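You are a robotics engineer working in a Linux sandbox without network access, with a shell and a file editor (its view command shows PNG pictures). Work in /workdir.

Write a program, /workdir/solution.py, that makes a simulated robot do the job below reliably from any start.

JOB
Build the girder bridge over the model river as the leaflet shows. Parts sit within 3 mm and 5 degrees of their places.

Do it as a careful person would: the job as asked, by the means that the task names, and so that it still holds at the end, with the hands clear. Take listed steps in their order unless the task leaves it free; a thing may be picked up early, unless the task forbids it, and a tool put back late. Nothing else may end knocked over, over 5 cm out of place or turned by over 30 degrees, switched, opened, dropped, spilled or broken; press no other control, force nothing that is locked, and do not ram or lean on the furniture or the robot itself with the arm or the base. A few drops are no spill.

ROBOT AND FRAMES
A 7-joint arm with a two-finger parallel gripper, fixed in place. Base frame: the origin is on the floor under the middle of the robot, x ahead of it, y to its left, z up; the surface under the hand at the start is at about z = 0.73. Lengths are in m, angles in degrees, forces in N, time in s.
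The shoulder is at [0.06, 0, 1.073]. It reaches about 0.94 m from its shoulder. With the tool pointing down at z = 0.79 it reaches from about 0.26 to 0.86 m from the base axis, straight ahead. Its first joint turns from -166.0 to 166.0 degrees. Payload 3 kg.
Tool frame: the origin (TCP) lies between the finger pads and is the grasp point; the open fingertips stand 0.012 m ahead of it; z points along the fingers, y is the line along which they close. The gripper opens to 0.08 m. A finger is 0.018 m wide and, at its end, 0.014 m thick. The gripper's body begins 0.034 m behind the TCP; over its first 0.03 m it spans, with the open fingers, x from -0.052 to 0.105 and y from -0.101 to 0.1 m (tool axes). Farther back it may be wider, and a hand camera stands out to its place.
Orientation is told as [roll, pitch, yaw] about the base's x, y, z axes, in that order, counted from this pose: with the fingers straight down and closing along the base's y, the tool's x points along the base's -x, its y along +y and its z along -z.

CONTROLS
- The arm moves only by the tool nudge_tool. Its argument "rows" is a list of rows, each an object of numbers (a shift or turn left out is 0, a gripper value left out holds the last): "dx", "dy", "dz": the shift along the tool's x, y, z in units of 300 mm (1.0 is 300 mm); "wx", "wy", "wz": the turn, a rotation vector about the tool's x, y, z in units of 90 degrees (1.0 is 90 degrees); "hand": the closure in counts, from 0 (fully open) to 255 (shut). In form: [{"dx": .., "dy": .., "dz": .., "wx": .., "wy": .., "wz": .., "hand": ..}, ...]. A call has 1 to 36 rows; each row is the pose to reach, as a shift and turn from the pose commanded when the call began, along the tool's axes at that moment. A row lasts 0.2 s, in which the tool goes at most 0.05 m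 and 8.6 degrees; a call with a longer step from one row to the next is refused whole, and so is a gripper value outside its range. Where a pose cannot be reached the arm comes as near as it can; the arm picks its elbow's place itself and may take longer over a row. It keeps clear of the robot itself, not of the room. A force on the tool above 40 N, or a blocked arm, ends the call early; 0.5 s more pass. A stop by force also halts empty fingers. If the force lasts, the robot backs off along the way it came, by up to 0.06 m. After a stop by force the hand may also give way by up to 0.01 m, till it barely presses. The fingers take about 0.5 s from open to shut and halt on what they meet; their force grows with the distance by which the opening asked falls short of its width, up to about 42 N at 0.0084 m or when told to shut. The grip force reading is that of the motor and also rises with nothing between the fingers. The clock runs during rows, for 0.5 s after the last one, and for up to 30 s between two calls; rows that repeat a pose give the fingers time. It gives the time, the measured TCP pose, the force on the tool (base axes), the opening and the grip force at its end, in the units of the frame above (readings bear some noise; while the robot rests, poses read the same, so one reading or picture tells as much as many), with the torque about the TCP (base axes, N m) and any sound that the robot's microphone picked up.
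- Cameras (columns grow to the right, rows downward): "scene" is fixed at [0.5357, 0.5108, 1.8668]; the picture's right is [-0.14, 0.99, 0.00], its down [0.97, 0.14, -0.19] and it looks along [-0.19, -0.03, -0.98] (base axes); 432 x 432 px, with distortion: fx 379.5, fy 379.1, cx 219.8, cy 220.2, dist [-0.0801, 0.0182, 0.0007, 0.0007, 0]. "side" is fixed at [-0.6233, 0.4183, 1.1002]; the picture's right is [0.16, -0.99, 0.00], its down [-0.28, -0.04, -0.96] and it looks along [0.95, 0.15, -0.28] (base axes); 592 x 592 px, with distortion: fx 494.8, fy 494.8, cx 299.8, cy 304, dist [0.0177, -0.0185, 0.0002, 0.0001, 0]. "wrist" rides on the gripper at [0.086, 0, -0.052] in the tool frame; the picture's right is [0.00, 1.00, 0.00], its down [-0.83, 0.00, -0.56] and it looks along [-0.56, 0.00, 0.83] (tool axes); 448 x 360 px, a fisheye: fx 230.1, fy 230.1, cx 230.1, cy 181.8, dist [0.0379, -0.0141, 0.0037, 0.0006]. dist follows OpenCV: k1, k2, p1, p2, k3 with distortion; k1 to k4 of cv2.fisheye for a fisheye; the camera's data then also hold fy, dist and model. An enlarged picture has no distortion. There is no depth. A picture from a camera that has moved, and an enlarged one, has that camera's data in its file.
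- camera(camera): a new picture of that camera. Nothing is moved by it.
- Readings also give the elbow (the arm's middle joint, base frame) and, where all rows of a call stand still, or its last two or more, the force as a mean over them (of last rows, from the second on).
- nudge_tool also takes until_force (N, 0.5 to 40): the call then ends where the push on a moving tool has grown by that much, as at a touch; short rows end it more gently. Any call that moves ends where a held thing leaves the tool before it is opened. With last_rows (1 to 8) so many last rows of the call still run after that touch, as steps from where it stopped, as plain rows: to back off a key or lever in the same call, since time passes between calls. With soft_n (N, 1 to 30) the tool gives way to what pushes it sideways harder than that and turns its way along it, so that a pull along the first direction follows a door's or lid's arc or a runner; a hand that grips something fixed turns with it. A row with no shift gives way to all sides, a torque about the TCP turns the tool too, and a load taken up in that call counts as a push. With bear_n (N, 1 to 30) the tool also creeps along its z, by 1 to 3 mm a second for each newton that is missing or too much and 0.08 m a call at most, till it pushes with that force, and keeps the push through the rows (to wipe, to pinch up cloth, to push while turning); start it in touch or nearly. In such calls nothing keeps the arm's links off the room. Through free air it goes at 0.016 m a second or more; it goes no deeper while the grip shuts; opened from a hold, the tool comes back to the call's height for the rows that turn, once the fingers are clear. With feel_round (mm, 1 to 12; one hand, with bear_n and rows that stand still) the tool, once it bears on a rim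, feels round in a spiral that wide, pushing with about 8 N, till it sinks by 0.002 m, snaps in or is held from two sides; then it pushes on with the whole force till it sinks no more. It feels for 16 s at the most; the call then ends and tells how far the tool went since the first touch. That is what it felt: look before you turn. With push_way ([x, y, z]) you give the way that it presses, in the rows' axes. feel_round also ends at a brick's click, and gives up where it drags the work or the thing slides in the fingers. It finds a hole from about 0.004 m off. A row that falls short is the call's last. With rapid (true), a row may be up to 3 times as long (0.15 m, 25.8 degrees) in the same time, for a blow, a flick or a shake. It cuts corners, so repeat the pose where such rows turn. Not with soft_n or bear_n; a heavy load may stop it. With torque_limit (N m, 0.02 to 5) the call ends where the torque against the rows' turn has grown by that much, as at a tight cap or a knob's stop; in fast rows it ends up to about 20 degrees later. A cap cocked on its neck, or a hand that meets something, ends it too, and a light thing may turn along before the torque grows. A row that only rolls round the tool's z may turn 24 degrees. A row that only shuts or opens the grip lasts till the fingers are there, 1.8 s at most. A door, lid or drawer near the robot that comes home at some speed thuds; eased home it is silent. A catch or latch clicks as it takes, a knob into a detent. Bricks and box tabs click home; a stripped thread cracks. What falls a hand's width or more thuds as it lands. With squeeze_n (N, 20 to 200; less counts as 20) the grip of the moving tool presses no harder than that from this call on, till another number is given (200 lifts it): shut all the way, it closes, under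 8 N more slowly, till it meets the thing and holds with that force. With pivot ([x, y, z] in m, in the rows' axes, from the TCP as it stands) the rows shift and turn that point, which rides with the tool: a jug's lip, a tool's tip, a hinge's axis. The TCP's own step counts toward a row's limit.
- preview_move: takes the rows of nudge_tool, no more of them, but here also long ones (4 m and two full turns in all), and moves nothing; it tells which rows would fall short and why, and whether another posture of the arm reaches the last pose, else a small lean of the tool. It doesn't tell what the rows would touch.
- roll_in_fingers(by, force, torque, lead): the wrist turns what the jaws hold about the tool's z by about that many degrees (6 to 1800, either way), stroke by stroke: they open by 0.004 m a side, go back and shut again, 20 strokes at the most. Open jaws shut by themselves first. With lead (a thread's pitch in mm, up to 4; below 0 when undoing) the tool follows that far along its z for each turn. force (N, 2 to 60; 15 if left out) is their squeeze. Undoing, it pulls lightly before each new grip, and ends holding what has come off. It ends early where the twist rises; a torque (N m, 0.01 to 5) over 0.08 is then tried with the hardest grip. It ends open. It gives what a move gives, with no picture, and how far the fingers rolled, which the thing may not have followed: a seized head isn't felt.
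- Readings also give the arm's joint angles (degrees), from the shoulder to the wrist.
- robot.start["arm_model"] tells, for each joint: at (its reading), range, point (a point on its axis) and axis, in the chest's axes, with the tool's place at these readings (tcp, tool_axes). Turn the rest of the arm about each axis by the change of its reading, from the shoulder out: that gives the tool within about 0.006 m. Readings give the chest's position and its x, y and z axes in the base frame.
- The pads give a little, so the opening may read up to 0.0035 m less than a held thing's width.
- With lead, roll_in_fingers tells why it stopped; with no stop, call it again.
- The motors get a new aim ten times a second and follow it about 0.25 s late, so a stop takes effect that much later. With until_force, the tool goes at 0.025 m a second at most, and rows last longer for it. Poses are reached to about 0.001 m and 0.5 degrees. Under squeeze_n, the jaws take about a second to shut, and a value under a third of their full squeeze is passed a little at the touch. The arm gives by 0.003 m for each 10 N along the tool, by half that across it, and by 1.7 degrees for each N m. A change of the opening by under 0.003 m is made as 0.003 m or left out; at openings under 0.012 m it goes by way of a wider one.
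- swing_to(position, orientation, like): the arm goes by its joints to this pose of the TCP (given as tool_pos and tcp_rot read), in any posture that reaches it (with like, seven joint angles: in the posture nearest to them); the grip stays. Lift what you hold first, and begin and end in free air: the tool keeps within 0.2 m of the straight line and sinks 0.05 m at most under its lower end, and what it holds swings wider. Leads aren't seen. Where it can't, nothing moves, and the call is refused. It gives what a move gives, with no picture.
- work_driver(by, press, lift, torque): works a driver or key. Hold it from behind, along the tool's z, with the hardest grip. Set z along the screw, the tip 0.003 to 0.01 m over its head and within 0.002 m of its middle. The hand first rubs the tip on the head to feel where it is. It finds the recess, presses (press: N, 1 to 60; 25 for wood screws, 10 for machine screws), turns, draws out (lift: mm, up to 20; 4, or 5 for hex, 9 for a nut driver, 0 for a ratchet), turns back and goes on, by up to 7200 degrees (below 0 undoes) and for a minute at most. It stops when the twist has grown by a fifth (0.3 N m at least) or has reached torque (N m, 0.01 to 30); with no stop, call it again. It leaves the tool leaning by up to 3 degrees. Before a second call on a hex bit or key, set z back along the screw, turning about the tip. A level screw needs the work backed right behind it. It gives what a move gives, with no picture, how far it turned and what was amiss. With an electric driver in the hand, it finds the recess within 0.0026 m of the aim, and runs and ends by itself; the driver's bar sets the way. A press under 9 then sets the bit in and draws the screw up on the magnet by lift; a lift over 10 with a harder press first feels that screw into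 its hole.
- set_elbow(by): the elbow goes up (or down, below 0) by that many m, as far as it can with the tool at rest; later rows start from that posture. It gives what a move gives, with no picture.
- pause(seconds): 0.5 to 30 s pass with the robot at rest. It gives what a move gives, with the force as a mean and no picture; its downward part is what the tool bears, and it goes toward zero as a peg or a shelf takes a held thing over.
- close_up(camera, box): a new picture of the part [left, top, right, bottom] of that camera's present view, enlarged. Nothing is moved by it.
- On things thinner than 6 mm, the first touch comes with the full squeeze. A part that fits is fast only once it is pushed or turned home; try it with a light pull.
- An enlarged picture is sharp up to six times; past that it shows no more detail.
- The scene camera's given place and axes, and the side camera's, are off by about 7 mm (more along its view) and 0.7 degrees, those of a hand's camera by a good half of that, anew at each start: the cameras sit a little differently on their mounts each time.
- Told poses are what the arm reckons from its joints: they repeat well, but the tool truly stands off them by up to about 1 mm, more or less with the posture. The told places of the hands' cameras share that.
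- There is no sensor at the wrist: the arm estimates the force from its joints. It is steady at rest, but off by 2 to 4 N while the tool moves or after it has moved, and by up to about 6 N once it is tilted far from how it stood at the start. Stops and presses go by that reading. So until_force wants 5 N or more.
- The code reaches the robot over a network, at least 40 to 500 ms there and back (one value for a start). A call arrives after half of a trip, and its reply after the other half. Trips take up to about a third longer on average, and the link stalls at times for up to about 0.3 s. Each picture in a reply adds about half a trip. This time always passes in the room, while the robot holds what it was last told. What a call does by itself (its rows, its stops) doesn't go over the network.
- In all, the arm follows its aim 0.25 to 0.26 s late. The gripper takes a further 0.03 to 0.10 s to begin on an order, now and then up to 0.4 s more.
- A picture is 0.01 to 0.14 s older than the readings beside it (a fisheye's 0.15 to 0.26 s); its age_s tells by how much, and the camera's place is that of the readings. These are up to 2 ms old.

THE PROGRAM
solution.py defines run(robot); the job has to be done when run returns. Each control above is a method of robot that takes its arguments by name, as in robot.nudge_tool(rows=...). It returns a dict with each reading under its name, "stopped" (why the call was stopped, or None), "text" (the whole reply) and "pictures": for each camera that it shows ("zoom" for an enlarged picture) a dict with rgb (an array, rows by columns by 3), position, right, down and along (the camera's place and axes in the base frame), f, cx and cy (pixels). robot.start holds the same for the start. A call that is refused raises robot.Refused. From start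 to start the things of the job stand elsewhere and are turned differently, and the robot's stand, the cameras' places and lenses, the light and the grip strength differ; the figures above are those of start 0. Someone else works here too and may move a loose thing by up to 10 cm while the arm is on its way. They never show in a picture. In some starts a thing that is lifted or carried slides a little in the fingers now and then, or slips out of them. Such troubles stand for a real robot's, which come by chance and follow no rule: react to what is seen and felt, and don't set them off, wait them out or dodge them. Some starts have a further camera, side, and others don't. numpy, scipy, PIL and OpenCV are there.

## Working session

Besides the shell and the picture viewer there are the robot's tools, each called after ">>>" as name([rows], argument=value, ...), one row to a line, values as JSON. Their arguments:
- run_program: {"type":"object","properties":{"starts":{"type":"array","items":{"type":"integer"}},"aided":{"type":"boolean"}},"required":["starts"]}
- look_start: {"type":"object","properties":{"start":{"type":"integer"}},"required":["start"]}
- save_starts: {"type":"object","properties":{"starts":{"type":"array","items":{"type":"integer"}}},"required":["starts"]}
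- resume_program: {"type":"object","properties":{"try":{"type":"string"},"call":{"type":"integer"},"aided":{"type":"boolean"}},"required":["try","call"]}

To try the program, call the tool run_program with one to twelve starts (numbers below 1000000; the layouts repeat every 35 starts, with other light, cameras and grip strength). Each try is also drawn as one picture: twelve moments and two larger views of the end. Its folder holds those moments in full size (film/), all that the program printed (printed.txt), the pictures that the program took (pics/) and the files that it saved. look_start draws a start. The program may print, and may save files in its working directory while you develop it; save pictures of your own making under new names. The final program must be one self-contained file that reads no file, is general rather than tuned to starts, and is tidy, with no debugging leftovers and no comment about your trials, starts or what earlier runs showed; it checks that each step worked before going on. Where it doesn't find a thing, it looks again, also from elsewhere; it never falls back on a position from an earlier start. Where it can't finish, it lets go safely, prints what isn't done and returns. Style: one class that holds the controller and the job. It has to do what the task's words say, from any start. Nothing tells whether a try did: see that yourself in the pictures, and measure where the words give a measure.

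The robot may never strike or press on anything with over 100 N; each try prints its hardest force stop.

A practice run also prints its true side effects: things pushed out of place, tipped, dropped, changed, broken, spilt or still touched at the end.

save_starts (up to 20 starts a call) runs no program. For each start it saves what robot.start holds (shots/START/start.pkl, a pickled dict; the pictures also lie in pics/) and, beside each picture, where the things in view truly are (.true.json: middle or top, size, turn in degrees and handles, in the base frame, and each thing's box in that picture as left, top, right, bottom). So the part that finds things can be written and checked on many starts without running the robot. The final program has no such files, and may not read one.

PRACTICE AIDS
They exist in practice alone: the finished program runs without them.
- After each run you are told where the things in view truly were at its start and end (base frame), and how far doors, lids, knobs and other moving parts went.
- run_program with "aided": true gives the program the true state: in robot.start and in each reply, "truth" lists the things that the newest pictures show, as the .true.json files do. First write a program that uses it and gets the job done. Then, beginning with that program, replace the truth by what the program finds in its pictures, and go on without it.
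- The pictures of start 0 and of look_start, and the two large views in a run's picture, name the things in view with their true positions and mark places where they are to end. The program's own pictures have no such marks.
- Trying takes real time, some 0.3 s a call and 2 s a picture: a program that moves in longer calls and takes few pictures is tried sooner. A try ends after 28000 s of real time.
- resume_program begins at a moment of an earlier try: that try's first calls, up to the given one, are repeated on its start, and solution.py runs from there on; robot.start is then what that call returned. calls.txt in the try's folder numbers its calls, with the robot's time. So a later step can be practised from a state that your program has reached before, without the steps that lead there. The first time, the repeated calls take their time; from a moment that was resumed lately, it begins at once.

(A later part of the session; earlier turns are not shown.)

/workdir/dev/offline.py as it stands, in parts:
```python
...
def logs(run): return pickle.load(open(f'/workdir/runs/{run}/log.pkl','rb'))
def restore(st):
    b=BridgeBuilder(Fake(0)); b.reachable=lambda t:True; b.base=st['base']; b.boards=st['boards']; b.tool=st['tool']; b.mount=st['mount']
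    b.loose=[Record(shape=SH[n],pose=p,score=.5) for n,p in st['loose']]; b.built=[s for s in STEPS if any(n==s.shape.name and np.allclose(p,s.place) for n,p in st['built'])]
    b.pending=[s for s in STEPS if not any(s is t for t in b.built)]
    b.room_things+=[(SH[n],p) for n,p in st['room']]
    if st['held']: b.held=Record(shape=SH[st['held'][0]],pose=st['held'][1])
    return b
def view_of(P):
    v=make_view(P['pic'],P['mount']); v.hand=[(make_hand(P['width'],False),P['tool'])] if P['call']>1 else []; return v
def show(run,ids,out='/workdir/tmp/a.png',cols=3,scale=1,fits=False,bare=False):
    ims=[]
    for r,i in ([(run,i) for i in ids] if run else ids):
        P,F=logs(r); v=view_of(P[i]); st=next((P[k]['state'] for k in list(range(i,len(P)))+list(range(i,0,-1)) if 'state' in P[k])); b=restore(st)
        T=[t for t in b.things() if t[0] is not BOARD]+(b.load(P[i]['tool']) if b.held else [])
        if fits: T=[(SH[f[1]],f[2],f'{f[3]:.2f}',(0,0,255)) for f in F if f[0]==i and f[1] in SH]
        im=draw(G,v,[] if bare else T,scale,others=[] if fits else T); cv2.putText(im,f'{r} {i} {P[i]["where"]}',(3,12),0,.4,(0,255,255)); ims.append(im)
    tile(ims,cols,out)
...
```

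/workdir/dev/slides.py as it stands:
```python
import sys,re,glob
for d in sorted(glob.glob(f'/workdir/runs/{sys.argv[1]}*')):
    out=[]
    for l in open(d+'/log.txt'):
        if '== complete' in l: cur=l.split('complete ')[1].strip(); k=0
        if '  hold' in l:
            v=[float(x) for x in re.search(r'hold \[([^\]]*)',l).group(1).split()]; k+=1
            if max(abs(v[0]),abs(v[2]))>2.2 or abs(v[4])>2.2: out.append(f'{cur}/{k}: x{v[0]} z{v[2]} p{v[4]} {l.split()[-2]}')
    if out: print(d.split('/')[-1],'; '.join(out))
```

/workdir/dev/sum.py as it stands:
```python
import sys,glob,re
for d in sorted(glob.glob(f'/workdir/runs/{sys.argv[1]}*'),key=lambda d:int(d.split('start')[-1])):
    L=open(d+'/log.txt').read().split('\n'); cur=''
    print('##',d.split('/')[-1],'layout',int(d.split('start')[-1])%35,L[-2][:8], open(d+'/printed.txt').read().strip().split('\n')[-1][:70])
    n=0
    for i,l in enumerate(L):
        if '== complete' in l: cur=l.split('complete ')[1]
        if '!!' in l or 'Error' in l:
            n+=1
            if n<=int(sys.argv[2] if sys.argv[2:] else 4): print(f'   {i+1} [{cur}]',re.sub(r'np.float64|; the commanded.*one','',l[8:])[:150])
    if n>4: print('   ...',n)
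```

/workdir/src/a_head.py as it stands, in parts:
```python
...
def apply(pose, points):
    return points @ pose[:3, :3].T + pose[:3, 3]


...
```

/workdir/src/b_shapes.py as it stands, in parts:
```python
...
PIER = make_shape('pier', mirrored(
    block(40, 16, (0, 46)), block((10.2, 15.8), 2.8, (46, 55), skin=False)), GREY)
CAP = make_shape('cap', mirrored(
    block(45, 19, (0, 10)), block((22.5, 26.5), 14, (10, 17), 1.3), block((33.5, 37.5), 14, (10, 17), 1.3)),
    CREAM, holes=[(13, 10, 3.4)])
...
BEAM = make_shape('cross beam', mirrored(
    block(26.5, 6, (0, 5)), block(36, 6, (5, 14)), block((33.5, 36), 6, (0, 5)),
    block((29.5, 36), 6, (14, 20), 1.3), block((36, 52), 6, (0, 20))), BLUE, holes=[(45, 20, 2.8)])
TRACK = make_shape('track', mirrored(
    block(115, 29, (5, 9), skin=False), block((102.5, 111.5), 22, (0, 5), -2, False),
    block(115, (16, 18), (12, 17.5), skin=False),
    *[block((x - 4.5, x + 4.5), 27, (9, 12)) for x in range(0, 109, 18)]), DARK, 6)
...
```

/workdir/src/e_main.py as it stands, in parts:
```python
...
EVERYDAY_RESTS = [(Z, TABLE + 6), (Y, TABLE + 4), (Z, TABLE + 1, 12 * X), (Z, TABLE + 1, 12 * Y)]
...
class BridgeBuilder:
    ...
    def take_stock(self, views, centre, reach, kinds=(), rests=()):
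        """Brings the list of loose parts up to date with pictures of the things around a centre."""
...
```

```bash
cd /workdir && cat > tmp/t3.py <<'E'
import sys,resource; sys.path.insert(0,'dev')
from offline import *
def rss(): return resource.getrusage(0).ru_maxrss//1024
print('start',rss())
P,F=logs('014_start82'); print([ (i,p['where'],p['call']) for i,p in enumerate(P[:12])],rss())
b=restore(P[10]['state']); b.loose=[]
V=[view_of(P[i]) for i in (5,6,8,9)]; print(rss())
for k in (0,1):
    t=time.time(); b.take_stock(V[2*k:2*k+2],apply(b.boards[k],-30*Y),260,[PIER,CAP,BEAM,TRACK],EVERYDAY_RESTS); print(time.time()-t,rss(),len(V[2*k].maps))
E
python tmp/t3.py; python dev/sum.py 014 30 2>/dev/null | grep -v "no way" | cut -c1-170; python dev/slides.py 014
```

```text
start 81
[(0, 'g', 1), (1, 'overlook', 3), (2, 'look', 6), (3, 'look', 9), (4, 'look', 13), (5, 'look', 17), (6, 'look', 21), (7, 'survey_board', 22), (8, 'look', 25), (9, 'look', 28), (10, 'survey_board', 29), (11, 'approach', 34)] 128
185
9.386817455291748 476 14
9.334470272064209 635 14
## 014_start72 layout 2 [ 2626]  The bridge is built.
   354 [railing 11] !! build_in the railing does not seem to sit right [0.76, 0.75, 0.76, 0.74, 0.74, 0.75, 0.74, 0.74]
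   465 [railing 12] !! build_in the railing does not go home [0.81, 0.81, 0.81, 0.81, 0.81, 0.8, 0.79, 0.79]
## 014_start73 layout 3 [  292]  
## 014_start74 layout 4 [  283]  
## 014_start77 layout 7 [  283]  
## 014_start78 layout 8 [ 2112]  The bridge is built.
   46 [pier 0] !! approach the pier is not where it was [0.28, 0.26, 0.28, 0.24, 0.28]
   375 [railing 12] !! approach the railing is not where it was [0.09, 0.11, 0.11, 0.1, 0.14]
## 014_start79 layout 9 [   88]  
## 014_start80 layout 10 [ 3056]  The bridge is built.
   413 [railing 11] !! build_in the railing does not go home [0.64, 0.6, 0.76, 0.7, 0.68, 0.77, 0.64, 0.61]
## 014_start81 layout 11 [  282]  
## 014_start82 layout 12 [ 1993]  The bridge is built.
   92 [pier 1] !! build_in the pier does not seem to sit right [0.67, 0.67, 0.67, 0.67, 0.67, 0.58, 0.67, 0.37]
   388 [railing 12] !! approach the railing is not where it was [0.05, 0.05, 0.05, 0.06, 0.04]
   430 [railing 12] !! build_in the railing does not seem to sit right [0.55, 0.52, 0.63, 0.61, 0.52, 0.64, 0.54, 0.54]
## 014_start84 layout 14 [   98]  
## 014_start91 layout 21 [ 3348]  Not built in: railing
   74 [pier 1] !! approach the pier is not where it was [0.81, 0.81, 0.51, 0.81, 0.81]
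   307 [cross beam 7] !! go the cross beam has slipped from the fingers []
   409 [cross beam 6] !! build_in the cross beam does not go home [0.72, 0.43, 0.44, 0.55, 0.49, 0.44, 0.43, 0.53]
   517 [cross beam 9] !! pick the fingers did not close on the cross beam []
   554 [cross beam 9] !! approach the cross beam is not where it was [0.43, 0.3, 0.63, 0.66, 0.19]
   593 [cross beam 9] !! approach the cross beam is not where it was [0.49, 0.48, 0.48, 0.49, 0.57]
   713 [railing 11] !! build_in the railing does not seem to sit right [0.81, 0.81, 0.81, 0.81, 0.81, 0.82, 0.82, 0.82]
   732 [railing 12] !! approach the railing is not where it was [0.11, 0.11, 0.11, 0.11, 0.11]
   768 [railing 12] !! build_in the base is not where it was [0.86, 0.86, 0.85, 0.86, 0.86, 0.86, 0.8, 0.79]
   ... 15
## 014_start101 layout 31 [ 1644]  Not built in: pier, cap, cap, girder, girder, cross beam, cross beam, 
   49 [pier 0] !! go the pier has slipped from the fingers []
   102 [pier 1] !! approach the pier is not where it was [0.23, 0.23, 0.22, 0.22, 0.24]
   ... 15
014_start72 railing 11/1: x-0.1 z2.3 p-0.8 m=0.86; railing 12/1: x-4.0 z-4.0 p4.1 m=0.83; railing 12/2: x-3.5 z-0.5 p-0.8 m=0.83; railing 12/7: x-2.9 z0.3 p0.0 m=0.84; railing 12/1: x-0.1 z5.0 p-4.8 m=0.83
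014_start80 railing 11/1: x-4.1 z7.3 p-3.8 m=0.78; railing 11/2: x-5.6 z1.2 p0.7 m=0.82; railing 11/5: x0.1 z-2.7 p-0.2 m=0.80; railing 11/1: x-2.9 z2.2 p1.0 m=0.78; railing 12/1: x-1.6 z2.4 p-0.7 m=0.71; railing 12/1: x-5.6 z5.0 p0.2 m=0.56; railing 12/3: x-4.9 z2.3 p-0.7 m=0.59; railing 11/1: x0.5 z4.0 p-1.3 m=0.78; railing 12/1: x0.9 z5.3 p-4.5 m=0.76; railing 12/2: x-2.4 z-0.1 p-0.9 m=0.80
014_start82 railing 11/1: x0.4 z-2.4 p1.6 m=0.78; railing 12/1: x-4.7 z5.2 p-1.2 m=0.71
014_start91 pier 1/2: x-0.8 z-2.0 p-3.1 m=0.70; pier 1/5: x-1.7 z-2.0 p2.6 m=0.67; pier 1/6: x2.1 z2.8 p0.3 m=0.66; pier 1/7: x-0.4 z-0.9 p-3.0 m=0.69; cap 2/1: x0.3 z4.7 p0.8 m=0.73; cross beam 9/1: x-2.0 z2.0 p6.8 m=0.76; railing 11/1: x-3.2 z-4.4 p3.6 m=0.83
```

```bash
cd /workdir && sed -n '326,356p;400,470p' runs/014_start72/log.txt | grep -v "creep" | cut -c9-175 | sed 's/ e \[[^]]*\]//'; grep -n "pic " runs/014_start72/log.txt | awk -F: '$1>326 && $1<470 {print $1,$2}' | awk '{printf "%s:%s ",$1,$(NF-7)}'
```

```text
  sits_right track True [1.2 0.7 -1.2 0 0.1 -0.6] [498.6 457.7 828.5][0 0 21.2] m=0.63 n=699
== complete railing 11
  plan 0.30 grasp [-14 0 30][180 0 180] open 20.0 direct
  #232 nudge 13 [] t=471.9 [737.1 313.3 817.4] [0.8, 0.0, 141.2] F [0 0 -1] w 19.7 q3 7 
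  locate railing True [-5.1 1.9 4.2 1.1 -0.5 -0.1] [729.4 316.2 740.5][2.1 -0.3 141] m=0.70 n=340
  #234 nudge 2 [] t=473.9 [737.5 312.1 817.6] [0.3, -0.1, 141.2] F [0 0 0] w 19.7 q3 7 
  #235 nudge 5 ['until'] t=477.0 [736.9 311.8 769.7] [-0.4, -0.4, 140.8] F [-1 0 0] w 19.7 q3 7 
  #236 nudge 2 ['squee'] t=478.5 [736.6 312 769] [-0.3, -0.4, 140.9] F [0 0 -1] w 4.9 q3 7 
  #237 nudge 4 [] t=480.2 [736.9 311.2 790.7] [-0.3, -0.4, 140.9] F [-1 1 -1] w 4.9 q3 7 
  #238 nudge 21 [] t=485.4 [501.3 409.9 898.1] [0.1, -0.6, 22.0] F [0 0 0] w 4.9 q3 -9 
  hold [-0.1 0 -2 -0.5 -0.7 -0.1] m=0.77 n=218
  base [0.7 0.5 -0.3 0 0.2 -0.4] z=730.4 m=0.52 n=1084
  #240 nudge 3 ['until'] t=488.7 [502 411.2 872.3] [-0.6, 0.2, 21.1] F [0 1 1] w 4.9 q3 -9 
  hold [0.2 0 -0.1 -0.2 0.3 0] m=0.86 n=168
  base [-0.2 -0.3 0.1 0 0 0] z=730.5 m=0.50 n=924
  #242 nudge 2 [] t=491.1 [502.9 410.7 871] [-0.6, 0.2, 21.1] F [0 0 0] w 4.9 q3 -9 
  #243 nudge 2 ['until'] t=492.4 [502.9 411.9 861.1] [-0.9, 0.1, 21.1] F [0 0 3] w 4.9 q3 -9 
  hold [0.6 0 -0.2 0 -0.3 0] m=0.84 n=168
  base [0 0.4 0.1 0.1 0 0.2] z=730.6 m=0.43 n=896
  #245 nudge 2 [] t=494.6 [502 411.6 859.8] [-0.8, 0.8, 21.1] F [0 0 0] w 11.9 q3 -8 
  #246 nudge 5 [] t=496.5 [501.4 412.4 909.8] [-0.7, 0.5, 21.2] F [0 -1 0] w 11.9 q3 -9 
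  #247 nudge 6 [] t=498.6 [487 449.7 929.6] [-0.7, 0.5, 21.2] F [1 -1 -1] w 11.9 q3 -8 
  sits_right railing False [1.9 1 2.4 0 -0.8 0.1] [516.1 417.2 833][0 -0.8 21.6] m=0.42 n=399
!! build_in the railing does not seem to sit right [0.76, 0.75, 0.76, 0.74, 0.74, 0.75, 0.74, 0.74]
== recover 11
  #249 nudge 2 [] t=500.7 [487 449.6 929.6] [-0.7, 0.5, 21.1] F [1 -1 -1] w 19.1 q3 -8 
  plan 0.14 grasp [14 0 30][180 0 0] open 20.0 direct
  #279 nudge 5 [] t=564.3 [351.1 695.1 823.7] [-14.9, -4.6, 136.3] F [0 -1 -2] w 20.3 q3 12 
  locate railing True [0 -0.7 -0.2 -0.8 -0.1 0] [355.9 721.4 739.7][14 4.2 -43.8] m=0.76 n=268
  #281 nudge 2 [] t=566.3 [352.6 696.1 823.9] [-14.4, -4.4, 136.2] F [0 0 0] w 20.3 q3 13 
  #282 nudge 6 ['until'] t=569.5 [361.4 705.3 768.3] [-13.9, -4.2, 136.2] F [0 0 -1] w 20.3 q3 12 
  #283 nudge 2 ['squee'] t=571.1 [361.2 705.1 768.5] [-13.8, -4.1, 136.2] F [-1 -2 -1] w 4.9 q3 12 
  #284 nudge 4 [] t=572.9 [358.6 701.7 789.9] [-13.9, -4.2, 136.2] F [1 1 -1] w 4.9 q3 12 
  #285 nudge 14 [] t=576.7 [494.3 504 896.5] [-0.2, 0.3, -158.5] F [0 0 0] w 4.9 q3 32 
  #286 set_e 0 ['by'] t=578.1 [494.3 503.9 896.7] [-0.2, 0.3, -158.5] F [0 0 0] w 4.9 q3 23 
  hold [-4 0 -4 -0.1 4.1 0] m=0.83 n=233
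  base [0.1 -0.1 0.1 -0.1 0 -0.2] z=730.7 m=0.57 n=1494
  #288 nudge 3 ['until'] t=581.2 [497.4 505.3 871.4] [-0.7, -3.9, -158.5] F [0 0 -1] w 4.9 q3 23 
  hold [-3.5 0 -0.5 -0.1 -0.8 0] m=0.83 n=226
  base [-0.3 0.2 0.1 0 0 0] z=730.8 m=0.56 n=1266
  #290 nudge 1 ['until'] t=583.6 [500.4 506.5 870.1] [0.1, -3.2, -159.0] F [0 0 -1] w 4.9 q3 22 
  hold [0.6 0 0 0 0 0] m=0.83 n=222
  base [0.1 -0.4 -0.1 0 -0.1 0] z=730.7 m=0.57 n=1218
  #292 nudge 2 [] t=586.1 [499.7 506.2 868.4] [-0.3, -2.9, -158.5] F [0 1 -1] w 4.9 q3 23 
  #293 nudge 2 ['until'] t=587.8 [499.9 506.7 860.2] [-0.3, -3.4, -158.5] F [0 1 0] w 4.9 q3 23 stopped in row 2: the force on the tool c
  hold [-0.3 0 0.2 0 -0.4 0] m=0.85 n=219
  base [-0.2 0 0 0 0 0] z=730.7 m=0.55 n=1073
  #295 nudge 3 [] t=590.4 [499.9 505.9 872.3] [-0.4, -3.4, -158.5] F [0 2 -2] w 4.9 q3 23 
  #296 nudge 1 ['until'] t=591.8 [499.5 506.2 870.1] [-0.3, -2.3, -158.8] F [0 0 -2] w 4.9 q3 23 
  hold [0.5 0 -0.1 0 -0.4 0] m=0.84 n=218
  base [0.3 0.2 0 0 0.1 -0.1] z=730.7 m=0.56 n=1234
  #298 nudge 2 [] t=594.3 [499.6 506.3 868.7] [-0.3, -2.2, -158.9] F [0 0 -2] w 4.9 q3 23 
  #299 nudge 2 ['until'] t=596.0 [499.4 506.1 860.3] [-0.4, -2.8, -158.9] F [0 1 0] w 4.9 q3 23 stopped in row 2: the force on the tool 
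  hold [-0.5 0 -0.3 0 -0.7 0] m=0.84 n=218
  base [-0.3 0.2 0.1 0 0 0] z=730.8 m=0.52 n=1073
  #301 nudge 3 [] t=598.5 [499.3 505.8 872] [0.0, -2.4, -158.9] F [-1 0 -1] w 4.9 q3 23 
  #302 nudge 1 ['until'] t=599.7 [500.8 505.7 870.6] [-0.7, -1.7, -158.4] F [-1 0 0] w 4.9 q3 23 
  hold [-2.9 0 0.3 0 0 0] m=0.84 n=219
  base [0 -0.1 -0.1 0 0 0] z=730.8 m=0.56 n=1238
  #304 nudge 1 ['until'] t=601.8 [502.4 507.9 870.5] [-0.3, -1.4, -158.9] F [0 0 0] w 4.9 q3 23 
  hold [-1.5 0 0 0 0 0] m=0.84 n=208
  base [0.5 0.1 -0.2 0 0 -0.1] z=730.6 m=0.56 n=1243
  #306 nudge 1 ['until'] t=604.1 [504 508 869.5] [-0.3, -1.4, -158.9] F [-1 0 -1] w 4.9 q3 23 
  hold [0 0 0.1 0 0 0] m=0.84 n=214
  base [0.4 0.1 0 0 0 -0.2] z=730.6 m=0.55 n=1225
  #308 nudge 2 [] t=606.6 [505.4 508.7 869.2] [0.0, -2.0, -158.9] F [-2 -1 0] w 4.9 q3 22 
  #309 nudge 2 ['until'] t=608.1 [505.1 509.2 867.8] [-0.5, -1.5, -158.9] F [-1 0 -1] w 4.9 q3 23 stopped in row 2: the force on the 
  hold [-0.1 0 0.1 0 -0.1 0] m=0.83 n=221
  base [-0.6 -0.1 0.1 -0.1 0.1 0.1] z=730.7 m=0.51 n=1191
  #311 nudge 3 [] t=610.9 [505.8 508.8 879.3] [-0.4, -1.5, -158.9] F [0 1 0] w 4.9 q3 23 
  #312 nudge 1 ['until'] t=612.2 [504.1 508.3 870.9] [-0.1, -1.8, -158.9] F [0 1 -1] w 4.9 q3 23 
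  hold [0.1 0 -0.4 -0.1 0 0] m=0.84 n=218
  base [-0.6 0 -0.1 0 0 0] z=730.6 m=0.54 n=1249
  #314 nudge 2 [] t=614.9 [504.2 508.1 867.9] [-0.5, -1.6, -158.9] F [0 0 0] w 4.9 q3 23 
  #315 nudge 2 ['until'] t=616.3 [504.4 509.2 859.7] [-0.5, -2.1, -158.8] F [0 -1 5] w 4.9 q3 23 
  hold [1.1 0 0.1 0 -0.8 0] m=0.85 n=213
  base [0 0.3 0.4 0 -0.1 0] z=731.0 m=0.46 n=1036
  #317 nudge 3 [] t=619.0 [504 508.6 869.8] [-0.1, -1.8, -158.9] F [0 -2 -2] w 4.9 q3 23 
!! build_in the railing does not go home [0.81, 0.81, 0.81, 0.81, 0.81, 0.8, 0.79, 0.79]
== recover 12
  #318 nudge 2 [] t=620.4 [503.9 508.4 884.4] [-0.2, -1.8, -158.9] F [-1 0 -1] w 4.9 q3 24 
== set_down 12
  #319 nudge 16 [] t=624.8 [758.4 291.8 797.2] [-0.1, -0.9, 141.1] F [-1 0 -2] w 4.9 q3 7 
330:59 337:60 341:61 346:62 352:63 360:64 362:65 371:66 378:67 382:68 387:69 393:70 398:71 402:72 410:73 414:74 418:75 423:76 428:77 433:78 438:79 442:80 446:81 451:82 456:83 461:84 
```

```bash
cd /workdir && python - <<'E'
import sys; sys.path.insert(0,'dev')
from offline import *
show('014_start72',[59,61,63,69,71,77],scale=1)
import shutil; a=cv2.imread('tmp/a.png'); show('014_start72',[59,61,63,69,71,77],scale=1,bare=True); b=cv2.imread('tmp/a.png')
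cv2.imwrite('tmp/a.png',np.vstack([np.hstack([b[:448],a[:448,896:]]),np.hstack([b[448:],a[448:,:448]])]))
E
```

```text
(no output)
```

View /workdir/tmp/a.png

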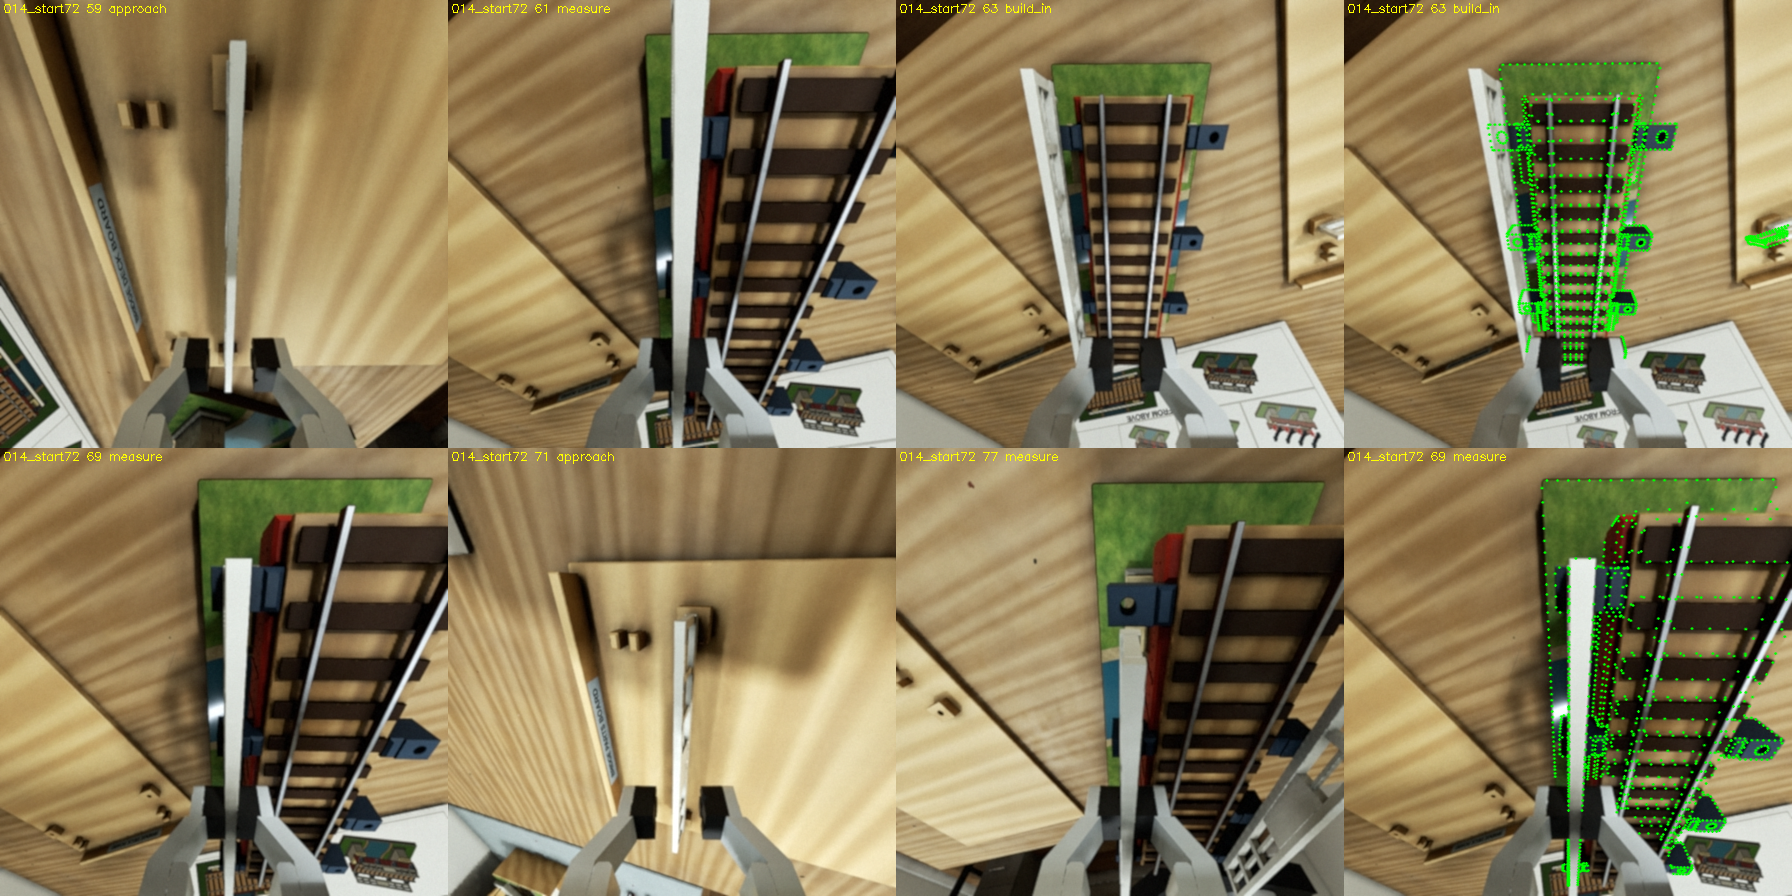

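```bash
cd /workdir && cat > dev/L.sh <<'E'
#!/bin/bash
# L.sh run from,to : compact log
sed -n "$2p" runs/$1/log.txt | sed 's/ creep.*//; s/ e \[[^]]*\]//; s/ q3 [-0-9]*//; s/the force on the tool c.*/touch/' | cut -c9-170 | awk '/ pic /{printf "<%s>",$3; next} {print}'
E
chmod +x dev/L.sh; dev/L.sh 014_start101 48,104 | grep -v "loose [gcrt]\|nudge\|set_e"; dev/L.sh 014_start101 47,48; dev/L.sh 014_start78 18,70 | grep  "loose [pr]\|locate\|==\|!!"; dev/L.sh 014_start91 20,100 | grep  "loose [pr]\|locate\|==\|!!"
```

```text
!! go the pier has slipped from the fingers []
== recover 0
== rescan 0
<13>  base [0.6 -0.1 0.4 0.1 -0.1 0] z=730.2 m=0.68 n=1183
  sits_right pier False [3.5 -0.4 3.1 -0.2 -3.7 -0.4] [525.6 383.7 748.2][-0.2 -3.7 -133.7] m=0.46 n=251
  loose pier [145.2 568.1 738.9][0.2 0 108.4] 0.66
  loose pier [568.7 297.2 778.3][112.6 1.5 -130.5] 0.35
== complete pier 0
  plan 0.08 grasp [0 0 38][180 0 180] open 46.0 direct
<14>  locate pier True [0.7 -0.7 -0.5 -0.2 0.3 0] [145.6 568.9 738.4][0 0.3 108.4] m=0.68 n=161
<15>  hold [-0.2 0 -0.2 0.1 0 -0.1] m=0.77 n=133
  base [-0.8 -0.5 0.2 0 0 -0.1] z=730.4 m=0.60 n=214
<16>  hold [0 0 0 0 -0.1 0] m=0.78 n=131
  base [0 0.1 -0.1 0 0 0] z=730.3 m=0.56 n=180
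<17>  sits_right pier True [0.4 0.1 0.7 0.1 -0.1 -0.1] [528.8 385.3 746][0.1 0 -133.6] m=0.68 n=162
== complete pier 1
  plan 7.19 grasp [28 10.9 23][90 0 -30] open 60.0 stand
<18>  locate pier False [-1.2 -3.7 -0.4 -0.4 -1.4 -1.4] [570.9 297 775][112.2 3.3 -131.2] m=0.24 n=137
!! approach the pier is not where it was [0.23, 0.23, 0.22, 0.22, 0.24]
== recover 1
  #34 nudge 4 [] t=53.8 [652.5 34 798.1] [0.4, 0.2, -32.6] F [0 0 -1] w 31.8 
  #35 nudge 16 [] t=57.4 [532.3 373.7 812.4] [-0.5, 0.1, 44.2] F [1 0 1] w 0.0 stopped in row 14: the held thing left the tool; the commanded pose is
  loose pier [-16.7 750.5 738.1][-0.1 -0.1 -157.7] 0.65
  loose pier [469.8 108.2 737.5][1.3 0.4 -136.8] 0.64
  loose railing [494.6 261.6 742.6][-8.2 -0.2 146.8] 0.34
  loose railing [114.1 729.8 742.4][16.7 0 -48.1] 0.34
== complete pier 0
<11>  locate pier False [-0.4 -2.7 1.4 -1.4 -2.2 -0.2] [468.2 110.5 738.9][-0.2 -1.8 -137] m=0.28 n=162
!! approach the pier is not where it was [0.28, 0.26, 0.28, 0.24, 0.28]
== recover 0
== rescan 0
  loose pier [496.8 137.3 737.7][0.3 -0.9 43.4] 0.69
  loose pier [-16.7 750.5 738.1][-0.1 -0.1 -157.7] 0.65
  loose railing [114.1 729.8 742.4][16.7 0 -48.1] 0.34
  loose railing [486.3 249.6 774.9][-141.5 0.1 -33.2] 0.26
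== complete pier 0
  loose pier [-25.4 757 737.3][5.5 6 176.8] 0.71
  loose pier [616.9 110.3 745.1][87.6 0.2 60.3] 0.63
  loose railing [192.2 805.3 743][16.3 0.1 -44.4] 0.28
  loose railing [619.3 363.6 738.5][0.2 0 137.7] 0.27
== complete pier 0
<11>  locate pier True [-0.8 -0.6 0.3 0.3 0.4 0] [-24.6 757.6 737.7][5.8 6.4 176.8] m=0.65 n=162
== complete pier 1
<16>  locate pier False [0.6 2.7 0.2 2.3 0 -0.6] [617.2 110.8 747.9][89.9 0.8 60.3] m=0.81 n=105
!! approach the pier is not where it was [0.81, 0.81, 0.51, 0.81, 0.81]
== recover 1
== rescan 1
  loose pier [616.7 110.5 746.4][87.9 0.2 60.5] 0.67
  loose railing [192.2 805.3 743][16.3 0.1 -44.4] 0.28
  loose railing [619.3 363.6 738.5][0.2 0 137.7] 0.27
== complete pier 1
<19>  locate pier True [0.5 0.9 0.4 1.9 -0.2 0.4] [617.2 110.7 747.3][89.8 -0.2 60.3] m=0.82 n=107
```

```bash
cd /workdir && python - <<'E'
import sys; sys.path.insert(0,'dev')
from offline import *
P,F=logs('014_start101'); print([t for t in P[13]['truth']['things'] if 'pier' in t['name'] and 'cap' not in t['name']] if isinstance(P[13]['truth'],dict) else [t for t in P[13]['truth'] if t['name']=='stone pier'])
show(None,[('014_start101',12),('014_start101',13),('014_start101',18),('014_start91',16),('014_start82',17),('014_start82',16)],bare=True)
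E
dev/L.sh 014_start91 296,600 | grep -v "loose [gptr]\|loose cap\|nudge\|set_e\|base \[" | head -70
```

```text
[{'name': 'stone pier', 'centre': [0.145, 0.569, 0.765], 'size': [0.032, 0.08, 0.055], 'yaw': 18.0, 'tilt': 0, 'foot_top_z': [0.738, 0.793]}, {'name': 'stone pier', 'centre': [0.551, 0.313, 0.761], 'size': [0.032, 0.08, 0.055], 'yaw': 137.0, 'tilt': 54, 'foot_top_z': [0.73, 0.791]}]
  sits_right cross beam True [0 0.3 -0.7 0.1 0.2 0.1] [494.2 481.1 821.2][0 0.3 -135.2] m=0.71 n=216
== complete cross beam 7
  plan 0.04 grasp [0 0 13.5][180 0 180] open 26.0 direct
<54>  locate cross beam True [0.3 -1.3 0 -2.5 0 0] [180.7 610.2 739.6][-3.1 0.5 78.7] m=0.77 n=229
!! go the cross beam has slipped from the fingers []
== recover 7
== rescan 7
  sits_right cross beam False [0 0 0 0 0 0] [494.1 481 821.3][0 0 -135.1] m=0.00 n=1
  sits_right cross beam False [0 0 0 0 0 0] [494.1 481 821.3][0 0 -135.1] m=0.00 n=1
  loose cross beam [277.1 595.9 737.7][91.5 0 -88.2] 0.74
  loose cross beam [36 649.9 739.1][0.1 0 28.6] 0.73
  loose cross beam [493.5 244.3 739.8][0.4 -0.1 47.7] 0.7
== complete cross beam 6
  plan 0.16 grasp [0 0 13.5][180 0 180] open 26.0 direct
<57>  locate cross beam True [0.1 0 0 0 0 0] [493.7 243.5 738.4][0 0 47.7] m=0.78 n=181
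<58>  hold [0.2 0 0 0 -0.2 0.1] m=0.72 n=151
<59>  hold [0 0 -0.1 0.1 0.3 0] m=0.69 n=151
<60>  hold [0.1 0 -0.1 -0.1 0.1 -0.1] m=0.68 n=151
<61>  hold [-0.1 0 0.1 0.1 -0.1 0] m=0.71 n=151
<62>  hold [0.3 0 -0.2 -0.1 -0.1 0] m=0.71 n=151
<63>  hold [-0.1 0 0.1 -0.1 -0.1 0] m=0.69 n=151
<64>  hold [0 0 0 -0.1 0 0] m=0.70 n=151
<65>  hold [-0.1 0 0.1 -0.1 -0.1 0] m=0.70 n=151
<66>  hold [-0.1 0 0 0 0.2 0] m=0.70 n=151
<67>  hold [0 0 -0.1 0.1 0 0] m=0.70 n=151
<68>  hold [0.1 0 -0.1 0.1 0 0.1] m=0.71 n=151
<69>  hold [0 0 0 0 0 0] m=0.68 n=151
<70>  hold [0 0 0 0 0 0] m=0.69 n=151
<71>  hold [-0.1 0 0.1 -0.1 0 0] m=0.68 n=151
<72>  hold [-0.1 0 0 0 -0.1 0] m=0.68 n=151
<73>  hold [0 0 0 0.1 0 0] m=0.67 n=151
<74>  hold [0.1 0 -0.1 -0.1 0 0] m=0.69 n=151
!! build_in the cross beam does not go home [0.72, 0.43, 0.44, 0.55, 0.49, 0.44, 0.43, 0.53]
== recover 6
== set_down 6
<75>  hold [-0.4 0 0.4 0 -0.3 0] m=0.69 n=151
== rescan 6
  sits_right girder True [-0.1 0 1.2 -0.1 -0.1 0] [404.5 528.6 798.7][-0.1 -0.1 135.1] m=0.62 n=671
  sits_right girder True [0 0.2 0.8 -0.3 -0.2 0.2] [446.6 571 798.2][-0.2 -0.3 135.2] m=0.61 n=778
  sits_right cross beam True [-0.3 -0.3 0.4 0 -0.5 -0.1] [493.5 482.5 822.8][0 -0.6 -135.1] m=0.73 n=398
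  loose cross beam [277.1 595.9 737.7][91.5 0 -88.2] 0.74
  loose cross beam [36 649.9 739.1][0.1 0 28.6] 0.73
  loose cross beam [458.5 259.9 738.6][0 -0.2 47.7] 0.5
== complete cross beam 7
  plan 0.09 grasp [0 0 13.5][180 0 180] open 26.0 direct
<78>  locate cross beam True [0.1 -0.6 -0.1 0 -0.3 0] [36.3 649.4 739][0.1 -0.2 28.7] m=0.79 n=180
<79>  hold [-0.1 0 -0.8 0 -0.1 0] m=0.73 n=151
<80>  hold [0.1 0 -0.1 0 0.1 0] m=0.73 n=151
<81>  sits_right cross beam True [0.4 0 -0.6 0.1 0.3 -0.2] [358.8 617.4 821.4][0.1 0.3 -135.2] m=0.74 n=211
== complete cross beam 8
  plan 0.10 grasp [0 0 13.5][180 0 180] open 26.0 direct
<82>  locate cross beam True [-0.8 0.1 0.3 -0.3 0.2 0.1] [457.9 259.4 738.9][-0.3 -0.1 47.8] m=0.79 n=181
<83>  hold [0 0 -0.7 -0.2 -0.1 0.1] m=0.74 n=151
<84>  hold [0 0 0 -0.1 0 0] m=0.72 n=150
<85>  sits_right cross beam True [0.3 -0.1 -0.7 0.1 0.4 0] [449.2 527 821.5][0.1 0.3 -135.1] m=0.70 n=211
== complete cross beam 9
  plan 11.01 grasp [42 12.9 10][95 0 -30] open 34.0 stand
<86>  locate cross beam True [-0.8 -1 -1.4 -0.2 0 -0.3] [278.5 596.7 736.7][91.4 0.2 -88.2] m=0.81 n=212
== set_down 9
<87>  hold [-2 0 2 -1 6.8 0.7] m=0.76 n=42
== complete cross beam 9
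  plan 2.02 grasp [0 0 16.4][180 30 0] open 26.0 direct
<88>  locate cross beam True [1.2 -7.2 -4 -10.2 -2.4 -0.2] [463.7 244.8 790.9][168 -87.9 139.6] m=0.55 n=71
  plan 1.88 grasp [0 0 16.4][180 30 0] open 26.0 direct
<89>  locate cross beam True [0.1 -1.1 0.5 -0.4 -0.6 0] [459.3 240.8 790.5][-179.8 -89.4 127.2] m=0.65 n=71
  plan 1.86 grasp [0 0 16.4][180 30 0] open 26.0 direct
<90>  locate cross beam True [-1.4 -0.5 -0.7 1.3 -0.2 -0.3] [459.3 239.9 789.2][163 -89.2 145.7] m=0.76 n=67
!! pick the fingers did not close on the cross beam []
== recover 9
== rescan 9
```

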